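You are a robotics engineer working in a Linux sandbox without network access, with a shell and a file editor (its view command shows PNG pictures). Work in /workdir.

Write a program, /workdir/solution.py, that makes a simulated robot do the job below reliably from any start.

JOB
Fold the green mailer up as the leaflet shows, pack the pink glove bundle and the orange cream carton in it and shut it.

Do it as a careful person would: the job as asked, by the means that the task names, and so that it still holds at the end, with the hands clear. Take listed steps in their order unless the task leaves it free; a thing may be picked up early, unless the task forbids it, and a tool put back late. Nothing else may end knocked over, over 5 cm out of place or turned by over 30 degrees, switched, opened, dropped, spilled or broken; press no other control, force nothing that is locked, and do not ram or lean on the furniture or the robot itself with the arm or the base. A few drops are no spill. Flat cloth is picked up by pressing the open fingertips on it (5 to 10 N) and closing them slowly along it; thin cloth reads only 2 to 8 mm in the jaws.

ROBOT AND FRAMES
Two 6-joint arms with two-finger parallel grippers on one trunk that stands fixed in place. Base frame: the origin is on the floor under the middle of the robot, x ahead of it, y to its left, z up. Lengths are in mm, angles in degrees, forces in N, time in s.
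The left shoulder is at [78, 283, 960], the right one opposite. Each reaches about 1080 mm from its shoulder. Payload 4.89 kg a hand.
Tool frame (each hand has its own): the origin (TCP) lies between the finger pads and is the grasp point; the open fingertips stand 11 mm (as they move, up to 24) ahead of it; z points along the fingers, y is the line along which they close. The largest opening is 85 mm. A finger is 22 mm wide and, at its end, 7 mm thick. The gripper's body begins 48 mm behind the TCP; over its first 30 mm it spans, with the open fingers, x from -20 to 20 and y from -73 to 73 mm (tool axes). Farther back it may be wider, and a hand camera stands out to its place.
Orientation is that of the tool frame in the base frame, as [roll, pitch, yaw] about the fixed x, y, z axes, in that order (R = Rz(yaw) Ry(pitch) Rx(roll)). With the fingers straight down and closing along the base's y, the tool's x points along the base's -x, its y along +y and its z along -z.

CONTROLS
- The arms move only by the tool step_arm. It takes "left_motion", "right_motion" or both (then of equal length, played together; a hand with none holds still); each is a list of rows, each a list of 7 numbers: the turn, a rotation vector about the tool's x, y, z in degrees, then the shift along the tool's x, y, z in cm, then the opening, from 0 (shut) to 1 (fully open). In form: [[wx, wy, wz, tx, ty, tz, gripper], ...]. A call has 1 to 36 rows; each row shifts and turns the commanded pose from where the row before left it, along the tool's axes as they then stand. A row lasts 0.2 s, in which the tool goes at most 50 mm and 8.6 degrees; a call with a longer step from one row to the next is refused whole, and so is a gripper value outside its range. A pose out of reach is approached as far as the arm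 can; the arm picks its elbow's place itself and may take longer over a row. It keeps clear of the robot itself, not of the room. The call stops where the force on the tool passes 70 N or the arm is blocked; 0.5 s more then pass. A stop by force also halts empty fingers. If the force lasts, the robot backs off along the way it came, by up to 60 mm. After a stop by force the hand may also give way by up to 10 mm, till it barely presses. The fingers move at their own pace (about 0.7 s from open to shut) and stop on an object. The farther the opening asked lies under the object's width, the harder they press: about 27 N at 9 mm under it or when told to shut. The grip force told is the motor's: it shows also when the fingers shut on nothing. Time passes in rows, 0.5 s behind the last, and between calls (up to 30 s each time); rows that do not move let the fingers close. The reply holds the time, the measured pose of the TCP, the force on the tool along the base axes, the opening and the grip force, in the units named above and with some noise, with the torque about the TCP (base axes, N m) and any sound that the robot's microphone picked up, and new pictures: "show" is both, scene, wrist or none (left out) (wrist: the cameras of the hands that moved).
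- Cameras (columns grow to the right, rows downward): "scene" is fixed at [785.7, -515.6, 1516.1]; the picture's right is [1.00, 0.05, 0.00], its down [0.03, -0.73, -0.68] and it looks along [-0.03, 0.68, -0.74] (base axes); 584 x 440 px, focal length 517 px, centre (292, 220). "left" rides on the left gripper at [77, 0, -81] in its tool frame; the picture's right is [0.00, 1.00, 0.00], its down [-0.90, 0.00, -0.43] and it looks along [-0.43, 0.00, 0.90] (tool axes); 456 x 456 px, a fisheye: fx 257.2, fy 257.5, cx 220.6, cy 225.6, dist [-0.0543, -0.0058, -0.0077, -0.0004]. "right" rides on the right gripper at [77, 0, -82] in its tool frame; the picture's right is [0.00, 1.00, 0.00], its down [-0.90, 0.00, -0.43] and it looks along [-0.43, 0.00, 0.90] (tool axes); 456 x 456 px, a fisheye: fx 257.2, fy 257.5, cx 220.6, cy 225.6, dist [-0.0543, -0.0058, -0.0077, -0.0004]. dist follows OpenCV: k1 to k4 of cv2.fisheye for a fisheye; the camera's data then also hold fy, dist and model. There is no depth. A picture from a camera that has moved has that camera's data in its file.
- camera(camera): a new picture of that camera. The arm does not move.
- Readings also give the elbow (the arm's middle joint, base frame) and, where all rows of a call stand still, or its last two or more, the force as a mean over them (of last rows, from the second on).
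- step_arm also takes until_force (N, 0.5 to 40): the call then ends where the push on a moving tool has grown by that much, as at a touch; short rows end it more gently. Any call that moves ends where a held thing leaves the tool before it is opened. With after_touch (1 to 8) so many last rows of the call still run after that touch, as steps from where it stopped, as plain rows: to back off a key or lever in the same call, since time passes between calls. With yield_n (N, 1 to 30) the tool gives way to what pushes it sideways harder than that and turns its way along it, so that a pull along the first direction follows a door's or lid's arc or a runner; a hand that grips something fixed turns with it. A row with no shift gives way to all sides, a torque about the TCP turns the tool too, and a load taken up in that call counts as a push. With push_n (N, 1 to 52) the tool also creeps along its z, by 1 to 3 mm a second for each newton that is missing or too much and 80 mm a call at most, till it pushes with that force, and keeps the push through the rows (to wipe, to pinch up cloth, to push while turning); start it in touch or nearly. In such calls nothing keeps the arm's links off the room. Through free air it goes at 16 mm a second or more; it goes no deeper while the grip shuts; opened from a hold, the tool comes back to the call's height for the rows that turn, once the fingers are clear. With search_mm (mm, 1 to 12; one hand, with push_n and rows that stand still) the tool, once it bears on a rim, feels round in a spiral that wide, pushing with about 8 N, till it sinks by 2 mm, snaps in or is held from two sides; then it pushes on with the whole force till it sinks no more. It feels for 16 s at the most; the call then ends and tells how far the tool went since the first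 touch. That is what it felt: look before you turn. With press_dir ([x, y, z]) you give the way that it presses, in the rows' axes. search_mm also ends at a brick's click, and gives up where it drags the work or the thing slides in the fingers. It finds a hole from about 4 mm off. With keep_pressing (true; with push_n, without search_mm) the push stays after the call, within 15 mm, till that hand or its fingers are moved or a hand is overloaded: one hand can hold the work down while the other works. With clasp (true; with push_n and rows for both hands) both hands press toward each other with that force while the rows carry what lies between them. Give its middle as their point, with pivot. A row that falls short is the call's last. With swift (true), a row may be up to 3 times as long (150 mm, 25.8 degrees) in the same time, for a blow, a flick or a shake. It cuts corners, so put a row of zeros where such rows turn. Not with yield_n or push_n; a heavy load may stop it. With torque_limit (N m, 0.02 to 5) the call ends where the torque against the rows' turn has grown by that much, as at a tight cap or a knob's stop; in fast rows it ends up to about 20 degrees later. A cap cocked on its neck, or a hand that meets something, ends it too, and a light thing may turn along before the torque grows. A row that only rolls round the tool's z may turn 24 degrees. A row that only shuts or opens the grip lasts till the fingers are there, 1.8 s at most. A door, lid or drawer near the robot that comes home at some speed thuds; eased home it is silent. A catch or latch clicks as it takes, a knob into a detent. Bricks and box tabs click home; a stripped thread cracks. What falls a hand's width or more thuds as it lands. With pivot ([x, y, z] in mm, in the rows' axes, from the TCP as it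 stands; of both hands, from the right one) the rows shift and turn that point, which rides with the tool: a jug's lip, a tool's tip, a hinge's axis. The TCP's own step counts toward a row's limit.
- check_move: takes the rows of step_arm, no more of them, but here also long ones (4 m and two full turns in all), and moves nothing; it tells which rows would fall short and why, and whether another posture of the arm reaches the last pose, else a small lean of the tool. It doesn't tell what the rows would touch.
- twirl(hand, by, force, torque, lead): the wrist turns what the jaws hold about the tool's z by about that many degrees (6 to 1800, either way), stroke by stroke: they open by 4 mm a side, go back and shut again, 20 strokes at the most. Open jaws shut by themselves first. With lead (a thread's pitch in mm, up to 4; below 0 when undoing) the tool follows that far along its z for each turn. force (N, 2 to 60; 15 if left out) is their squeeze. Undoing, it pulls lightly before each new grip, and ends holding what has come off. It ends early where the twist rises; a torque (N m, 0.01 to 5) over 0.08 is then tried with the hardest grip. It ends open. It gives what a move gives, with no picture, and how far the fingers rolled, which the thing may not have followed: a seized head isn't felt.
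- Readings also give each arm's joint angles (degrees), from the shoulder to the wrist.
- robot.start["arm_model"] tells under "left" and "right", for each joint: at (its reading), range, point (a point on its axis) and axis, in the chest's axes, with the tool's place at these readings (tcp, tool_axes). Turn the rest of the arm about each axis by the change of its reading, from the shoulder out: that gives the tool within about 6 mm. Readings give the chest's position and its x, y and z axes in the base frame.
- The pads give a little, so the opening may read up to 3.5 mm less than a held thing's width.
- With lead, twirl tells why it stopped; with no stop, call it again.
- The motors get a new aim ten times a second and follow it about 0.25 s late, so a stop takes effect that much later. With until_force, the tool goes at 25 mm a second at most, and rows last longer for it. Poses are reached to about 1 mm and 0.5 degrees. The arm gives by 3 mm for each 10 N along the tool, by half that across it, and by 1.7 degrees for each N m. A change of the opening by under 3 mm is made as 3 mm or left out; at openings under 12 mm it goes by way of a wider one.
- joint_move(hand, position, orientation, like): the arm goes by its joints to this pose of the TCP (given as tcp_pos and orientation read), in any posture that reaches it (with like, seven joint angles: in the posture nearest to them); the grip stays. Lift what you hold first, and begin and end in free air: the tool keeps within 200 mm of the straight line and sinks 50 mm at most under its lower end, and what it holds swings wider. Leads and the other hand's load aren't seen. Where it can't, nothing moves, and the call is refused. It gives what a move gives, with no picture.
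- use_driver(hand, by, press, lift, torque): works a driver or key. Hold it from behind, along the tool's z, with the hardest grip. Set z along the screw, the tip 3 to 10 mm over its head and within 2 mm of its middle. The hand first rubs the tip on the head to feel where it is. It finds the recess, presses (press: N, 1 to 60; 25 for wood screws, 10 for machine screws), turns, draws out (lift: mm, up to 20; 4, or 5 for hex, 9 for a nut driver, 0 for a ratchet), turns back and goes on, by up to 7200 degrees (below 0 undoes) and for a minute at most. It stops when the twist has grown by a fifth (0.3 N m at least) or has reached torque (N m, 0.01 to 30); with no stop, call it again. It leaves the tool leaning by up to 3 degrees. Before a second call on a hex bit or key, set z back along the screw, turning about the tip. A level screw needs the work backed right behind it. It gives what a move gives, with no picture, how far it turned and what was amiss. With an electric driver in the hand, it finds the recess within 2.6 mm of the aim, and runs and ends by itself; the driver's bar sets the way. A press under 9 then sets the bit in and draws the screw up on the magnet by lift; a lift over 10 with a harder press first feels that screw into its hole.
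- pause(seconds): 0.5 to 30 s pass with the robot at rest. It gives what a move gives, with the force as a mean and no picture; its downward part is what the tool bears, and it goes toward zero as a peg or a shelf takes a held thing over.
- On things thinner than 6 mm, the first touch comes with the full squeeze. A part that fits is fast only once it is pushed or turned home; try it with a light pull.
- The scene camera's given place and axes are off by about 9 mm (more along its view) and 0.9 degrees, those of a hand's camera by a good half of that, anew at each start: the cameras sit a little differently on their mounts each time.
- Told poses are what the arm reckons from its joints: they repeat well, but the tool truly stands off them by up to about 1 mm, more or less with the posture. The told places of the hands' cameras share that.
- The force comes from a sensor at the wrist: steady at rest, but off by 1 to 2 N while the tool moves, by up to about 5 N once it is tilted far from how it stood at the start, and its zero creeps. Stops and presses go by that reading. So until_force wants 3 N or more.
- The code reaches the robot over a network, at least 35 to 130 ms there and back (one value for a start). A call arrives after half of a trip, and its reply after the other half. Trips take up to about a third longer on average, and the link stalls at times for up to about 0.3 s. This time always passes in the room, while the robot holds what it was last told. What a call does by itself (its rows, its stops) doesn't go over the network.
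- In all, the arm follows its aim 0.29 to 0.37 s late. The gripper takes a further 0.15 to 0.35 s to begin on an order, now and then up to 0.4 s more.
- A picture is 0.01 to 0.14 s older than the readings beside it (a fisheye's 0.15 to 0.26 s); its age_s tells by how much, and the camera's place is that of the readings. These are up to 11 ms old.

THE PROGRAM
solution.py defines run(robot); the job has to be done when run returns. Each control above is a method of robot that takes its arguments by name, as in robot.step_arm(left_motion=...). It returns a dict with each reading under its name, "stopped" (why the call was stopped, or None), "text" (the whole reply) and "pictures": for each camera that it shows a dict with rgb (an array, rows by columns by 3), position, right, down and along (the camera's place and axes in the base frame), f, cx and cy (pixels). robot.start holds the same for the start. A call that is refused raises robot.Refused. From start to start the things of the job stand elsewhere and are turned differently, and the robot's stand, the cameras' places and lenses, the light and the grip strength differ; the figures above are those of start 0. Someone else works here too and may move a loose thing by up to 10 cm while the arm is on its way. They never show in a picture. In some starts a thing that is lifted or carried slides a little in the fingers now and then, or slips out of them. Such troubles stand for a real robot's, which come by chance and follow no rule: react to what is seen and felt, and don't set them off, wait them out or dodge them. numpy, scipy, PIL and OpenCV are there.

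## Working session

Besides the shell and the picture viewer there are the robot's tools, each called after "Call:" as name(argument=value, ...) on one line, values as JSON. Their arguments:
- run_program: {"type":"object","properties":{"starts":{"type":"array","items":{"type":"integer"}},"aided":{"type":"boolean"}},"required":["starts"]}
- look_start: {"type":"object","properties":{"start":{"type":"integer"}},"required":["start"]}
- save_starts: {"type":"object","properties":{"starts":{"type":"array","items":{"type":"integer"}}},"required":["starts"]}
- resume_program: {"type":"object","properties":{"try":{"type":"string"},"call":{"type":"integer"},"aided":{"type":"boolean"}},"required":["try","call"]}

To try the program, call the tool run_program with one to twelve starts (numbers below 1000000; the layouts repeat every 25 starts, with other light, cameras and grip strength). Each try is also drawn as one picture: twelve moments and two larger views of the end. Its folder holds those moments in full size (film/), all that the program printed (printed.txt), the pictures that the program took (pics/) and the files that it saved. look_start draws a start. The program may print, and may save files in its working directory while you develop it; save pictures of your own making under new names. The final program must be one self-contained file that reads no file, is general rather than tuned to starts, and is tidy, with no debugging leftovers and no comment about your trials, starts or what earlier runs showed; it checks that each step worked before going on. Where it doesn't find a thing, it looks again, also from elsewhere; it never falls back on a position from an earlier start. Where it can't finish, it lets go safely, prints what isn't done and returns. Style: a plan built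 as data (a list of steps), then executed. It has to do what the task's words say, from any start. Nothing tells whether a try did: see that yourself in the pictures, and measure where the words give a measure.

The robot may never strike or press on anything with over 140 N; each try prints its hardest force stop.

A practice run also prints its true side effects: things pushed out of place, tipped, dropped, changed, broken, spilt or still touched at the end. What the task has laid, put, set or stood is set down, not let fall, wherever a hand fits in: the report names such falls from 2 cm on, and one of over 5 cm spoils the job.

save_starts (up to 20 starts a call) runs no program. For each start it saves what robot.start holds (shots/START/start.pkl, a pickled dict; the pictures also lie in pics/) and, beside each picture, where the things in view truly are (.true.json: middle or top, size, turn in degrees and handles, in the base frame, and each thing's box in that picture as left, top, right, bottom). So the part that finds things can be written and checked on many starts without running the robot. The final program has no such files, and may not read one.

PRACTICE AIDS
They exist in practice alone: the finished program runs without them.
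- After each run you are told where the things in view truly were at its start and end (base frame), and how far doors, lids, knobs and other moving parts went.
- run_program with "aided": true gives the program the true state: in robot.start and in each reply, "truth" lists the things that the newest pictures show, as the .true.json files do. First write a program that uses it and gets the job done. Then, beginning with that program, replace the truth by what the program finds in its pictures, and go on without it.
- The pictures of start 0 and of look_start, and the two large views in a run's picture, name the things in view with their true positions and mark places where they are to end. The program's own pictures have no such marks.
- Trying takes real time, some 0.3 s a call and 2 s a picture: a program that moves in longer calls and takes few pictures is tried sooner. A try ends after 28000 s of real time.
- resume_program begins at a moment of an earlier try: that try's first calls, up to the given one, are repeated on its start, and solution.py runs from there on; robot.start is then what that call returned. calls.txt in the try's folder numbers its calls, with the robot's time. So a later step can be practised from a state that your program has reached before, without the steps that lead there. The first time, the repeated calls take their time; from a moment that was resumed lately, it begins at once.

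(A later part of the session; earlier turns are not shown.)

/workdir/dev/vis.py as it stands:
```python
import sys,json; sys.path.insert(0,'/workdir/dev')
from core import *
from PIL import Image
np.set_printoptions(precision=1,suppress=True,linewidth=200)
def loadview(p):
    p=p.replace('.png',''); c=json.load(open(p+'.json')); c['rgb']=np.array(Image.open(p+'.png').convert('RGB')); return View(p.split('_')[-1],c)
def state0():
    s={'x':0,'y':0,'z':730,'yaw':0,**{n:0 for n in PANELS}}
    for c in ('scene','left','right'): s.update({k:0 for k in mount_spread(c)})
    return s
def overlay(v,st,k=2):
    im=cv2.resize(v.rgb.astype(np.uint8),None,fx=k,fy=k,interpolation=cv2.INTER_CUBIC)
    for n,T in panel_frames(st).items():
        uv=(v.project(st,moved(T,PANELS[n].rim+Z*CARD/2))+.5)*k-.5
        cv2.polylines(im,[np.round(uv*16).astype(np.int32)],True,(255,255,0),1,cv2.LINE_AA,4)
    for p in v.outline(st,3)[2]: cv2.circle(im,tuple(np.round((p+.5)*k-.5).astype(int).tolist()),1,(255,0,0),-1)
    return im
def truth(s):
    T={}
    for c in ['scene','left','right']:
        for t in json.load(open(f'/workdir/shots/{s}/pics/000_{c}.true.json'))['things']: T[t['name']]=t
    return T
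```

```bash
cd /workdir; cat dev/sim.py; cat dev/fits.py dev/mont.py dev/handmodel.py; ls runs/014_start14 runs/014_start14/film; ls runs/014_start14/pics | tail -12; tail -50 runs/014_start14/log.txt
```

```text
"""Rough local stand-in (my own guess at the physics) for checking geometry and program logic.
usage: sim.py START [solution.py]  -> tmp/sim/START/log.txt"""
import sys,os,pickle,importlib.util; sys.path.insert(0,'/workdir/dev')
os.environ['OMP_NUM_THREADS']=os.environ['OPENBLAS_NUM_THREADS']='1'
import mujoco
from vis import *; import handmodel as hm
cv2.setNumThreads(1)
EDGE=json.load(open('/workdir/dev/edges.json')) if os.path.exists('/workdir/dev/edges.json') else {}
f=lambda v:' '.join('%.6f'%x for x in np.ravel(v)); mm=lambda v:f(np.asarray(v,float)/1000)
quat=lambda R:np.roll(Rotation.from_matrix(R).as_quat(),1)
def log(*a):
    with open('log.txt','a') as o: print(*a,file=o)
class Sim:
    class Refused(Exception): pass
    def __init__(s,n):
        s.rng=np.random.default_rng(n); n%=25
        st=pickle.load(open(f'/workdir/shots/{n}/start.pkl','rb')); T=truth(n); m=T['green mailer']; s.st=st
        ea=0 if m['centre'][1]<-150 else 45; c=np.array(m['centre']); off=EDGE.get(str(n),c@heading(ea)-140)
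        s.E=frame(spin(Z,ea),c+heading(ea)*(off-c@heading(ea))); s.E[2,3]=730
        s.arms={h:Arm(st,h) for h in SIDE}; s.q={h:a.rest.copy() for h,a in s.arms.items()}
        s.cmd={h:frame(Rotation.from_euler('xyz',st[h+'_orientation'],degrees=True).as_matrix(),st[h+'_tcp_pos']) for h in SIDE}
        s.mount={h:inverse(s.cmd[h])@View(h,st['pictures'][h]).told for h in SIDE}
        s.err={k:s.rng.normal()*v*.7 for c in ('scene',*SIDE) for k,v in mount_spread(c).items()}
        assets=''; s.len={}
        def body(name):
            nonlocal assets
            p=PANELS[name]; r=p.rim; assets+=f'<mesh name="{name}" vertex="{mm(np.vstack([r,r+CARD*Z]))}"/>'
            if p.parent:
                d=(r-p.crease)@p.outward; s.len[name]=np.ptp(r[d<.1]@p.axis)
                head=f'<body name="{name}"><joint name="{name}" pos="{mm(p.crease)}" axis="{f(p.axis)}" damping="0.004" armature="2e-5" stiffness="1" range="-100 {100 if "top" in name else 172}"/>'
            else: head=f'<body name="{name}" pos="{mm([c[0],c[1],730])}" euler="0 0 {m["yaw"]+90}"><freejoint name="floor"/>'
            return head+f'<geom name="{name}" type="mesh" mesh="{name}" density="200" friction=".3"/>'+''.join(body(k) for k,v in PANELS.items() if v.parent==name)+'</body>'
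        W=body('floor'); act=''
        W+=f'<geom name="table" type="box" size=".4 .9 .015" pos="{mm(moved(s.E,(400,-200,-15)))}" euler="0 0 {ea}" friction=".3"/>'
        a,b=T['pink glove bundle'],T['orange cream carton']; s.boxes={'tray':((110,300,4),(45,65,110)),a['name']:(a['size'],(190,90,140)),b['name']:(b['size'],(205,105,40))}
        for nme,p,yaw in (('tray',[*(np.add(a['centre'],b['centre'])/2)[:2],732],a['yaw']),(a['name'],a['centre'],a['yaw']),(b['name'],np.add(b['centre'],[0,0,.5]),b['yaw'])):
            W+=f'<body name="{nme}" pos="{mm(p)}" euler="0 0 {yaw}"><freejoint name="{nme}"/><geom name="{nme}" type="box" size="{mm(np.divide(s.boxes[nme][0],2))}" mass=".04" friction=".4"/></body>'
        for h in SIDE:
            g=lambda k,b,fr=.5:f'<geom name="{h}:{k}" type="box" pos="{mm(np.mean(b,1))}" size="{mm(np.ptp(b,axis=1)/2)}" mass=".02" friction="{fr}" contype="{2 if h=="left" else 4}" conaffinity="{5 if h=="left" else 3}"/>'
            B=hm.boxes(0); W+=f'<body name="{h}" gravcomp="1" pos="{mm(s.cmd[h][:3,3])}" quat="{f(quat(s.cmd[h][:3,:3]))}"><joint name="{h}" type="free"/><inertial pos="0 0 0" mass="1" diaginertia=".01 .01 .01"/>'+''.join(g(k,b) for k,b in B.items() if 'finger' not in k)
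            for sg in (1,-1):
                W+=f'<body name="{h}{sg}" gravcomp="1"><joint name="{h}{sg}" type="slide" axis="0 {sg} 0" range="0 .0425" damping="60" armature=".2"/>'+g('finger%+d'%sg,B['finger%+d'%sg],.65)+'</body>'
                act+=f'<position name="{h}{sg}" joint="{h}{sg}" kp="20000" forcerange="-27 27"/>'
            W+='</body>'
        eq=''.join(f'<joint joint1="{h}1" joint2="{h}-1" solref=".004 1"/>' for h in SIDE)
        ex=''.join(f'<exclude body1="{h} outer wall" body2="{h} inner wall"/>' for h in SIDE)
        s.m=M=mujoco.MjModel.from_xml_string(f'<mujoco><option timestep=".001" integrator="implicitfast" cone="elliptic" impratio="10"><flag multiccd="enable"/></option><default><geom solref=".004 1" solimp=".95 .995 .0005"/></default><asset>{assets}</asset><worldbody>{W}</worldbody><contact>{ex}</contact><equality>{eq}</equality><actuator>{act}</actuator></mujoco>')
        s.d=mujoco.MjData(M); s.w={h:85. for h in SIDE}; s.wc=dict(s.w); s.keep={}; s.top={k:0 for k in s.len}; s.extra=dict(s.top); s.t=0; s.n=0; s.latched=set(); s.sound=''
        for h in SIDE:
            j=M.joint(h); M.dof_damping[j.dofadr[0]:j.dofadr[0]+6]=[120]*3+[1.3]*3
            for sg in (1,-1): s.d.joint(f'{h}{sg}').qpos=.0425
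        s.hits={}; mujoco.mj_forward(M,s.d); s.tick(10); s.start={**st,**s.reply(),'pictures':{c:s.picture(c) for c in ('scene',*SIDE)}}; s.film=[]
    def pose(s,n): b=s.d.body(n); return frame(b.xmat.reshape(3,3),b.xpos*1000)
    def force(s,h):
        F=np.zeros(3); w=np.zeros(6); root=s.m.body(h).id; c=s.d.contact; r=s.m.body_rootid[s.m.geom_bodyid[c.geom]]
        for i in np.flatnonzero((r==root).any(1)):
            mujoco.mj_contactForce(s.m,s.d,i,w); F+=(1 if r[i,1]==root else -1)*(w[:3]@c.frame[i].reshape(3,3))
        return F
    def creases(s,hold=0):
        for k,L in s.len.items():
            j=s.m.joint(k); a=np.degrees(s.d.qpos[j.qposadr[0]]); top=s.top[k]=max(s.top[k],a,3)
            if hold and a>top-6 and top>60: s.extra[k]+=(.07*top-s.extra[k])*(1-np.exp(-hold/12))
            rest=max(0,.61*(top-12)); stiff=np.interp(top,(3,25,60),(.17,.275,.18))*L/170/np.radians(top-rest); rest+=s.extra[k]
            if top>30: stiff*=.22+.78*np.clip((a-rest)/(top-rest),0,1)**3
            if k.split()[0] in s.latched and 'wall' in k: rest,stiff=90,3
            j.stiffness[0]=stiff; s.m.qpos_spring[j.qposadr[0]]=np.radians(rest)
        for h,sg in SIDE.items():
            p=moved(inverse(s.pose('floor'))@s.pose(h+' inner wall'),(0,sg*218.6,CARD/2))
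            if h not in s.latched and abs(sg*p[1]-81.6)<2 and p[2]<6.5: s.latched.add(h); s.sound='sound: a click'
    def tick(s,n=1):
        M,D=s.m,s.d
        for _ in range(n):
            s.creases(); s.t+=.04
            for h in SIDE:
                if h in s.keep: s.cmd[h]=shift(s.keep[h][1]*np.clip(2*.04*(s.keep[h][0]+s.force(h)@s.keep[h][1]),-1,1))@s.cmd[h]
                if s.wc[h]!=s.w[h] or s.t<.1:
                    s.wc[h]+=np.clip(s.w[h]-s.wc[h],-5,5)
                    for k,b in hm.boxes(max(s.wc[h],s.width(h)-5)).items():
                        if 'finger' in k: M.body(h+k[6:].lstrip('+')).pos[2]=(b[2][1]-hm.ahead(0))/1000
                        else: g=M.geom(f'{h}:{k}'); g.pos=np.mean(b,1)/1000; g.size=np.ptp(b,axis=1)/2000
                    for sg in (1,-1): D.actuator(f'{h}{sg}').ctrl=s.wc[h]/2000
            M.opt.disableflags|=int(mujoco.mjtDisableBit.mjDSBL_MIDPHASE)
            for _ in range(4):
                for h in SIDE:
                    P=s.pose(h); D.body(h).xfrc_applied=np.r_[3.3*(s.cmd[h]-P)[:3,3],34*cv2.Rodrigues(s.cmd[h][:3,:3]@P[:3,:3].T)[0].ravel()]
                mujoco.mj_step(M,D,10)
            for a,b in {tuple(g) for g in D.contact.geom.tolist()}:
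                a,b=sorted((M.geom(a).name,M.geom(b).name),key=lambda x:':' not in x)
                if (':' in a and ('finger' not in a or ':' in b or b in('table','tray'))) or ('tray' in (a,b) and (a in PANELS or b in PANELS)): s.hits[a.rstrip('+-0123')+'~'+b]=1
    def width(s,h): return float(s.d.joint(h+'1').qpos[0]+s.d.joint(h+'-1').qpos[0])*1000
    def reply(s,stopped=None):
        r={'stopped':stopped,'text':s.sound,'t':s.t,'pictures':{}}; s.sound=''; s.n+=1
        for h in SIDE:
            P=s.pose(h); r.update({h+'_tcp_pos':P[:3,3].tolist(),h+'_orientation':Rotation.from_matrix(P[:3,:3]).as_euler('xyz',degrees=True).tolist(),h+'_ft_force':s.force(h).tolist(),h+'_moment':[0,0,0],h+'_grip_width':round(s.width(h),1),h+'_joint angles':np.insert(s.q[h],2,0).tolist()})
        if s.hits: log(f'   !! [{s.n-1}] HIT',*s.hits); s.hits={}
        return r
    def step_arm(s,left_motion=None,right_motion=None,until_force=None,push_n=None,press_dir=(0,0,1),keep_pressing=False,show=None):
        R={h:np.array(m) for h,m in (('left',left_motion),('right',right_motion)) if m is not None}; stopped=None; F0={h:s.force(h) for h in R}
        for h,r in R.items():
            assert 1<=len(r)<=36 and np.linalg.norm(r[:,3:6],axis=1).max()<=5 and np.linalg.norm(r[:,:3],axis=1).max()<=8.6 and 0<=r[:,6].min() and r[:,6].max()<=1
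            s.keep.pop(h,None)
            if push_n: s.keep[h]=(push_n,s.cmd[h][:3,:3]@press_dir)
        for i in range(len(r)):
            k=max(5,int(max(np.linalg.norm(R[h][i,3:6]) for h in R)*10)) if until_force else 5
            D={h:frame(spin(R[h][i,:3],1),R[h][i,3:6]*10) for h in R}
            for h in R:
                s.w[h]=R[h][i,6]*85; q=s.arms[h].follow(s.q[h],[s.cmd[h],s.cmd[h]@D[h]],0)
                if q is None: s.hits[f'{h}:OUT-OF-REACH']=1
                else: s.q[h]=q
                if not R[h][i,:6].any(): k=max(k,int(abs(s.w[h]-s.wc[h])/5)+1)
            P={h:s.arms[h].forward(s.q[h])[1] for h in SIDE}; P={h:np.vstack([np.linspace(p[j],p[j+1],6) for j in (2,3,4)]) for h,p in P.items()}
            if np.linalg.norm(P['left'][:,None]-P['right'],axis=2).min()<130: s.hits['ARMS-NEAR']=1
            for h,p in P.items():
                if p[:,2].min()<800: s.hits[h+':WRIST-LOW']=1
                if ((p[:,0]<150)&(abs(p[:,1])<480)&(p[:,2]<1030)).any(): s.hits[h+':CHEST']=1
            for j in range(k):
                for h in R: s.cmd[h]=s.cmd[h]@inverse(blend(np.eye(4),D[h],j/k))@blend(np.eye(4),D[h],(j+1)/k)
                s.tick()
                if any(np.linalg.norm(s.force(h))>70 for h in SIDE): stopped='force over 70 N'
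                if until_force and any(np.linalg.norm(s.force(h)-F0[h])>until_force for h in R): stopped='touch'
                if stopped: break
            if stopped: break
        if stopped:
            for h in SIDE:
                if h not in s.keep: s.cmd[h]=s.pose(h)
        s.tick(8)
        if not keep_pressing:
            for h in R: s.keep.pop(h,None)
        return s.reply(stopped)
    def pause(s,seconds): s.creases(seconds); s.t+=seconds; s.tick(3); return s.reply()
    def picture(s,c):
        p=dict(s.st['pictures'][c])
        if c!='scene': T=s.pose(c)@s.mount[c]; p.update(position=T[:3,3],right=T[:3,0],down=T[:3,1],along=T[:3,2])
        v=View(c,p); eye=v.pose(s.err)[:3,3]; k=3; im=np.full((v.rgb.shape[0]*k,v.rgb.shape[1]*k,3),(100,98,82),np.uint8); polys=[]
        def dense(P,n=6): return np.vstack([np.linspace(a,b,n,endpoint=False) for a,b in zip(P,np.roll(P,-1,0))])
        def draw(P,col): cv2.fillPoly(im,[np.round(((v.project(s.err,P)+.5)*k-.5)*16).astype(np.int32)],[int(x) for x in col],shift=4)
        def box(T,b,col): C=moved(T,hm.corners(b)); return [(dense(C[list(q)]),col) for q in ((0,1,3,2),(4,5,7,6),(0,1,5,4),(2,3,7,6),(0,2,6,4),(1,3,7,5))]
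        draw(dense(moved(s.E,[(0,-1100,0),(800,-1100,0),(800,600,0),(0,600,0)]),80),(155,125,85))
        for n,(size,col) in s.boxes.items():
            B=box(s.pose(n),[(-x/2,x/2) for x in size],col)
            if n=='tray': [draw(*b) for b in B]
            else: polys+=B
        for n,P in PANELS.items():
            T=s.pose(n); B=[(moved(T,P.rim+Z*z),np.array((62,100,72))*(.6+.4*abs(T[2,2]))) for z in np.linspace(0,CARD,5)]
            if B[0][0][:,2].max()<735: [draw(*b) for b in B]
            else: polys+=B
        for h in SIDE:
            for n,b in hm.boxes(s.width(h)).items():
                if h!=c or n[:3] in('fin','knu'): polys+=box(s.pose(h),b,(30,30,30))
        for P,col in sorted(polys,key=lambda q:-np.linalg.norm(q[0].mean(0)-eye)): draw(P,col)
        im=cv2.GaussianBlur(cv2.resize(im,None,fx=1/k,fy=1/k,interpolation=cv2.INTER_AREA),(0,0),.6)
        p['rgb']=np.clip(im+s.rng.normal(0,2,im.shape),0,255).astype(np.uint8); return p
    def truth(s):
        def thing(n,b): T=s.pose(b); return {'name':n,'centre':T[:3,3].round(),'yaw':bearing(T[:,0])-(90 if b=='floor' else 0),'tilt':round(np.degrees(np.arccos(min(1,T[2,2]))))}
        return [thing('green mailer','floor')]+[thing(n,n) for n in s.boxes]+[{'name':'green mailer '+k,'now':np.degrees(s.d.joint(k).qpos[0])} for k in s.len]
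    def camera(s,camera):
        r=s.reply(); r['pictures']={camera:s.picture(camera)}; r['truth']=s.truth(); Image.fromarray(r['pictures'][camera]['rgb']).save(f'{s.n-1:03d}_{camera}.png'); return r
if __name__=='__main__':
    n=int(sys.argv[1]); path=os.path.abspath(sys.argv[2] if len(sys.argv)>2 else '/workdir/solution.py'); d=f'/workdir/tmp/sim/{n}'; os.system(f'rm -rf {d}; mkdir -p {d}'); os.chdir(d)
    spec=importlib.util.spec_from_file_location('sol',path); sol=importlib.util.module_from_spec(spec); spec.loader.exec_module(sol)
    sol.run(Sim(n))
# usage: fits.py RUNDIR [call numbers...] -> tmp/a.png overlay of the program's fits
import sys,glob,pickle; sys.path.insert(0,'/workdir/dev')
from vis import *
def records(p):
    out=[]
    with open(p,'rb') as f:
        while True:
            try: out.append(pickle.load(f))
            except EOFError: return out
def fits(d):
    P=[(p,np.array(json.load(open(p[:-4]+'.json'))['position'])) for p in sorted(glob.glob(d+'/pics/*.png'))]
    out=[]
    for n,cams,st in records(d+'/fits.pkl'):
        hand=[(c,[p for p,pos in P if p.endswith(c+'.png') and np.linalg.norm(pos-T[:3,3])<.06][-1]) for c,T in cams if c!='scene']
        num=lambda p:int(p.split('/')[-1].split('_')[0])
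        sc=[p for p,_ in P if p.endswith('scene.png')]
        sc=min(sc,key=lambda p:abs(num(p)-(num(hand[0][1])-1 if cams[0][0]=='scene' else num(hand[-1][1])+2)))
        out.append((n,[sc]+[p for c,p in hand],st))
    return out
if __name__=='__main__':
    ims=[]
    for n,ps,st in fits(sys.argv[1]):
        if len(sys.argv)>2 and str(n) not in sys.argv[2:]: continue
        for p in ps:
            v=loadview(p); k=1.5 if v.camera=='scene' else 1.15; im=overlay(v,st,k)
            if v.camera=='scene':
                u,w=(v.project(st,mailer_frame(st)[:3,3]+40*Z)*k).astype(int); u=np.clip(u,262,im.shape[1]-262); w=np.clip(w,262,im.shape[0]-262); im=im[w-262:w+262,u-262:u+262]
            im=im[:524,:524].copy(); cv2.putText(im,f'{n} '+p.split('/')[-1],(4,14),0,.45,(255,255,255)); ims.append(im)
    ims+=[ims[0]*0]*(-len(ims)%3)
    Image.fromarray(np.vstack([np.hstack(ims[i:i+3]) for i in range(0,len(ims),3)])).save('/workdir/tmp/a.png')
import sys,glob
from PIL import Image,ImageDraw
# usage: mont.py out cols scale [crop l,t,r,b|-] files...
out,cols,sc,crop=sys.argv[1],int(sys.argv[2]),float(sys.argv[3]),sys.argv[4]
ims=[]
for f in sys.argv[5:]:
    im=Image.open(f).convert('RGB')
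    if crop!='-' and im.size[0]!=im.size[1]: im=im.crop(tuple(map(int,crop.split(','))));k=sc
    else: k=sc if crop=='-' else 1
    im=im.resize((int(im.size[0]*k),int(im.size[1]*k)),Image.LANCZOS)
    ImageDraw.Draw(im).text((2,2),f.split('/')[-1],fill=(255,255,0)); ims.append(im)
w=max(i.size[0] for i in ims);h=max(i.size[1] for i in ims)
M=Image.new('RGB',(w*min(cols,len(ims)),h*((len(ims)+cols-1)//cols)))
for i,im in enumerate(ims): M.paste(im,(w*(i%cols),h*(i//cols)))
M.save(out)
import numpy as np
def ahead(w):
    y = 37.0 - (85.3 - w) / 2
    return 11.0 + np.sqrt(57.5**2 - y**2) - 44.0
def boxes(w):
    a=ahead(w); B={}
    for s in (1,-1):
        o=lambda p,q:sorted((s*p,s*q))
        B['finger%+d'%s]=((-11,11),o(w/2,w/2+7.5),(a-38,a))
        for i in range(4):
            f=(i+1)/4; B['knuckle%+d%d'%(s,i)]=((-19,19) if i else (-14,14),o(w/2+(12-w/2)*f*0.9,w/2+24+(62+11*w/85-w/2-24)*f),(a-38+(-66-a+38)*f,a-38+(-66-a+38)*(f-.25)))
    B['palm']=((-20,20),(-62-11*w/85,62+11*w/85),(-95,-60))
    B['palm0']=((-20,20),(-20,20),(-60,-48))
    B['body']=((-38,38),(-42,42),(-200,-78))
    B['cam']=((63,100),(-14,14),(-112,-76))
    B['mount']=((38,75),(-8,8),(-122,-100))
    B['box']=((-56,-38),(-16,16),(-122,-82))
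    B['wrist']=((-45,45),(-45,45),(-295,-200))
    return B
def corners(b): return np.array([[x,y,z] for x in b[0] for y in b[1] for z in b[2]],float)
EDGES=[(i,j) for i in range(8) for j in range(i) if bin(i^j).count('1')==1]
runs/014_start14:
calls.txt
film
film.png
fits.pkl
log.txt
pics
printed.txt
snaps.pkl
solution.py

runs/014_start14/film:
00_0s.png
01_19s.png
02_37s.png
03_59s.png
04_106s.png
05_121s.png
06_185s.png
07_212s.png
08_233s.png
09_270s.png
10_314s.png
11_354s.png
180_left.json
180_left.png
181_right.json
181_right.png
185_right.json
185_right.png
187_right.json
187_right.png
189_right.json
189_right.png
195_right.json
195_right.png
[43] pinched r p[-63.7 -44.   57. ] e[ 0.8 -0.1 -1.1] F[-0.9  2.9  2.5] w2.9 oF[ 0.5 -4.9  1.6] 
[47] seen 644.8,160.9,730.1 y0.0 fw=82.8 misfit 0.000 0.011 0.006 TRUE 645,161,732 y0 t0 fw=82
[50] tipped r p[-64.7 -59.3  89.5] e[ 1.1  0.5 -0.5] F[-3.3  1.   1.9] w2.9 oF[ 1.3 -2.7  3.7] TRUE 645,157,769 y0 t12 fw=78 row=2
[55] propped l p[156.7 129.9  26.4] e[-0.3  0.6 -0.2] F[ 1.4 -2.3  3.4] w50.4 oF[-2.2  0.9  1.7] TRUE 644,159,742 y0 t5 fw=79 llw=3
[60] back 30 l p[145.  129.8  64.2] e[-0.9  0.5 -0.2] F[ 1.5 -1.7  0.3] w50.4 oF[-3.7 -2.8 24.6] TRUE 645,159,731 y-1 t0 bw=20 fw=79 llw=22 l=7
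[63] back 90 l p[ 54.1 132.5 140.4] e[-0.6  0.2 -0.1] F[ 1.4 -2.6  2.6] w15.5 oF[-3.7 -2.7 24.3] TRUE 645,159,731 y-1 t0 bw=82 fw=79 llw=14 l=7
[65] pinched l p[ 55.9  69.7 165.5] e[-0.6 -0.2  0.4] F[ 3.1 -2.6  4.5] w3.2 oF[-3.5 -2.5 24.4] 
[66] lifted r p[-14.8  -7.4 114.8] e[  0.4   1.3 -11.8] F[-1.4  0.4  0.5] w0.0 oF[ 2.2 -2.5  6.4] 
[69] back 90 l p[ 56.2  69.7 165. ] e[-0.3 -0.2 -0.1] F[ 2.4 -2.3  6.3] w2.9 oF[-3.3  1.4  1.9] TRUE 638,159,732 y0 t0 bw=85 l=5
[71] back 120 l p[-26.8  71.  146.4] e[-1.5  1.   3.2] F[-2.  -2.5 15.7] w3.2 oF[-3.3  1.4  1.8] TRUE 637,160,732 y0 t0 bw=113 fw=79 l=7
[73] back 137 l p[-64.2  70.6 114.2] e[-1.   0.6  1.2] F[ 2.9 -2.5  7.3] w3.2 oF[-3.2  1.5  2.2] TRUE 643,159,731 y0 t0 bw=135 fw=78 l=2
[78] seen 645.7,158.2,730.1 y-0.4 fw=80.6 bw=87.8 misfit 0.000 0.004 0.000 TRUE 646,158,732 y0 t0 bw=89 l=-2
== [78] t=188 done raise_back_wall
[80] right back ear start r p[  78.3 -136.8   40.9] e[-1.   0.  -0.3] F[-3.7  0.9  2.5] w0.0 oF[ 1.6 -3.6  8.2] 
[82] right back ear 40 r p[  38.1 -140.2   41.8] e[-0.9  0.4 -0.7] F[-2.2  0.7  1.8] w0.0 oF[ 0.6 -3.   8. ] TRUE 644,159,732 y-1 t0 bw=88 fw=78 llw=2 rbe=34
[84] right back ear 130 r p[ 14.4 -85.9  43. ] e[-1.2 -0.4 -0.3] F[-3.3 -1.   1.3] w0.0 oF[ 1.9 -2.3  7.6] TRUE 645,159,732 y0 t0 bw=88 fw=78 llw=2 rbe=122
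[86] right back ear 160 r p[ 23.7 -73.3  42.2] e[-1.2 -0.3 -0.7] F[-4.4 -0.6  2.6] w0.0 oF[ 1.6 -1.1  7.8] TRUE 646,159,732 y0 t0 bw=88 fw=78 rbe=154
[91] right back ear free r p[ -10.7 -169.5  169.6] e[-0.7  0.5 -0.4] F[-2.9  0.8  1.8] w85.3 oF[ 1.1 -2.7  7.8] TRUE 645,159,732 y0 t0 bw=88 rbe=91
== [91] t=219 done fold_ear right back
[97] seen 644.3,159.3,730.1 y0.1 fw=81.1 bw=79.1 misfit 0.002 0.004 0.002 TRUE 644,159,731 y0 t0 llw=6 rbe=91
[100] pinched r p[ 86.9 -69.1 161.6] e[-0.6  0.8 -0.5] F[-4.   2.   2.9] w2.9 oF[ 1.7 -2.3  2.6] 
[104] seen 642.3,158.5,730.1 y0.1 fw=81.2 bw=86.8 misfit 0.027 0.006 0.066 TRUE 642,159,732 y0 t0 bw=86 llw=6 rbe=91
[106] left back ear start l p[ 79.6 136.7  40.4] e[ 0.1 -0.1 -0.4] F[ 1.  -1.3  2.5] w0.0 oF[-3.5  1.6  3.1] 
[108] left back ear 40 l p[ 40.  140.5  42.4] e[ 0.5 -0.2 -0.3] F[ 4.9 -1.6  2.1] w0.0 oF[-5.7  1.2  2.4] TRUE 637,158,732 y1 t0 bw=83 fw=78 lbe=33 llw=6 l=3 rbe=91
[110] left back ear 130 l p[16.  85.4 43.3] e[-0.2 -0.1 -0.5] F[ 2.5 -1.3  2.3] w0.0 oF[-3.6  0.2  3.2] TRUE 640,158,732 y0 t0 bw=84 fw=78 lbe=125 llw=6 l=3 rbe=91
[112] left back ear 160 l p[25.  73.1 42.5] e[-0.5  0.1 -0.8] F[ 1.7 -2.1  1.9] w0.0 oF[-3.3  0.5  3.1] TRUE 642,158,732 y0 t0 bw=84 fw=78 lbe=155 llw=6 l=3 rbe=91
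[117] left back ear free l p[-10.3 169.3 169.5] e[-0.3 -0.7 -0.5] F[ 1.2 -1.3  2.1] w85.3 oF[-3.4  1.5  3.4] TRUE 642,159,732 y0 t0 bw=85 lbe=93 llw=6 l=2 rbe=91
== [117] t=264 done fold_ear left back
[123] seen 641.4,158.5,730.1 y0.1 fw=80.8 bw=80.7 misfit 0.002 0.003 0.002 TRUE 642,159,731 y0 t0 lbe=93 llw=6 rbe=91
[126] pinched r p[-66.2 -43.2  57.6] e[-0.5  0.7 -0.4] F[-2.4  0.3  2.3] w2.9 oF[ 1.7 -1.6  2.2] 
[130] seen 640.9,158.5,730.1 y0.1 fw=89.9 bw=78.8 misfit 0.002 0.003 0.004 TRUE 641,159,732 y0 t0 bw=77 fw=87 lbe=93 llw=6 rbe=91
[132] left front ear start l p[-78.8 136.2  41.4] e[-0.4 -0.6 -0.6] F[ 1.6 -1.6  2.7] w0.0 oF[-2.   1.1  1.2] 
[134] left front ear 40 l p[-43.6 140.2  41.5] e[-0.7 -0.7 -0.6] F[ 0.3 -1.3  2.5] w0.0 oF[-1.   1.   1.6] TRUE 642,158,732 y0 t0 bw=76 fw=87 lbe=93 lfe=37 llw=6 rbe=91
[136] left front ear 130 l p[-21.6  90.4  41.7] e[-0.1 -0.6 -0.4] F[ 1.6 -0.9  3.3] w0.0 oF[-2.4 -0.1  1.3] TRUE 641,158,732 y0 t0 bw=76 fw=87 lbe=93 lfe=126 llw=6 rbe=91
[138] left front ear 160 l p[-32.   75.4  42.1] e[-0.1 -0.6  0. ] F[ 2.3 -0.9  2.9] w0.0 oF[-2.7  0.8  1.4] TRUE 641,158,732 y0 t0 bw=76 fw=87 lbe=93 lfe=157 llw=6 rbe=91
[143] left front ear free l p[-11.  169.1 169.6] e[-1.  -0.9 -0.4] F[ 1.8 -1.6  2.5] w85.3 oF[-2.1  1.5  2.1] TRUE 641,159,732 y0 t0 bw=75 fw=87 lbe=93 lfe=94 llw=6 rbe=91
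== [143] t=308 done fold_ear left front
[149] seen 641.2,158.8,730.1 y0.3 fw=82.0 bw=76.1 misfit 0.001 0.006 0.002 TRUE 641,159,731 y0 t0 lbe=93 lfe=94 llw=6 rbe=91
[152] pinched l p[-65.2  42.8  57.6] e[-0.7 -1.1 -0.5] F[ 1.8 -1.7  2.4] w2.9 oF[-2.8  1.4  1.7] 
[156] seen 639.6,160.2,730.1 y0.3 fw=89.6 bw=75.1 misfit 0.002 0.019 0.002 TRUE 640,159,732 y0 t0 bw=74 fw=87 lbe=93 lfe=94 llw=6 rbe=91
[158] right front ear start r p[ -79.4 -136.6   41.4] e[-0.9  0.1 -0.5] F[-3.7  1.6  2.4] w0.0 oF[ 0.6 -1.6  2.3] 
[160] right front ear 40 r p[ -43.7 -140.8   41.2] e[-0.6  0.1 -0.9] F[-5.1  0.8  2.7] w0.0 oF[ 1.9 -1.5  1.7] TRUE 640,160,732 y1 t0 bw=74 fw=87 lbe=93 lfe=94 rbe=91 rfe=37
[162] right front ear 130 r p[-21.9 -90.7  42.3] e[-0.2  0.3  0. ] F[-3.4  0.2  2.5] w0.0 oF[0.5 0.5 1.5] TRUE 640,160,732 y0 t0 bw=74 fw=87 lbe=93 lfe=94 rbe=91 rfe=126
[164] right front ear 160 r p[-32.6 -76.   41.9] e[-0.5 -0.  -0.3] F[-2.7  0.8  2.6] w0.0 oF[ 0.2 -0.7  1.5] TRUE 639,159,732 y0 t0 bw=74 fw=87 lbe=93 lfe=94 rbe=91 rfe=157
[169] right front ear free r p[ -10.6 -169.1  169.2] e[-0.6  0.9 -0.8] F[-3.3  1.   2.4] w85.0 oF[ 0.8 -1.7  1.9] TRUE 640,159,732 y0 t0 bw=74 fw=87 lbe=93 lfe=94 llw=6 rbe=91 rfe=94
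== [169] t=354 done fold_ear right front
```

View /workdir/start0/pics/000_scene.png

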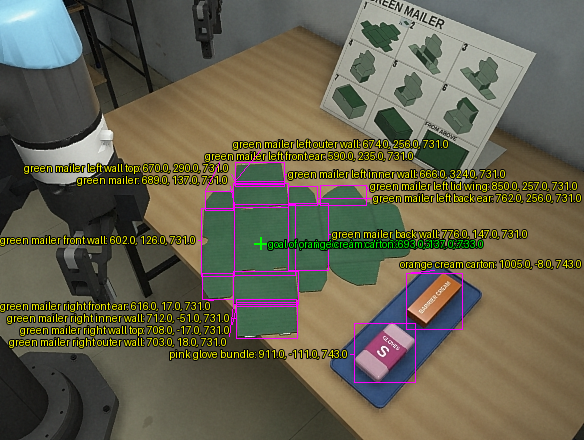

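```bash
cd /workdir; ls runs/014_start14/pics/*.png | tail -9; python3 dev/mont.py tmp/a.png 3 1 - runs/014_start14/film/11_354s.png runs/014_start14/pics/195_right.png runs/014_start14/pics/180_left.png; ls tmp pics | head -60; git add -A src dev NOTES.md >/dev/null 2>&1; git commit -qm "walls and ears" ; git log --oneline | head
```

```text
runs/014_start14/pics/173_left.png
runs/014_start14/pics/174_right.png
runs/014_start14/pics/179_scene.png
runs/014_start14/pics/180_left.png
runs/014_start14/pics/181_right.png
runs/014_start14/pics/185_right.png
runs/014_start14/pics/187_right.png
runs/014_start14/pics/189_right.png
runs/014_start14/pics/195_right.png
pics:

tmp:
a.png
b.png
ba.py
leaf.png
m0.png
m1.png
m2.png
sim
snap.py
t1.py
t2.py
t3.py
tab.pybash: git: command not found
bash: git: command not found
```

View /workdir/tmp/a.png

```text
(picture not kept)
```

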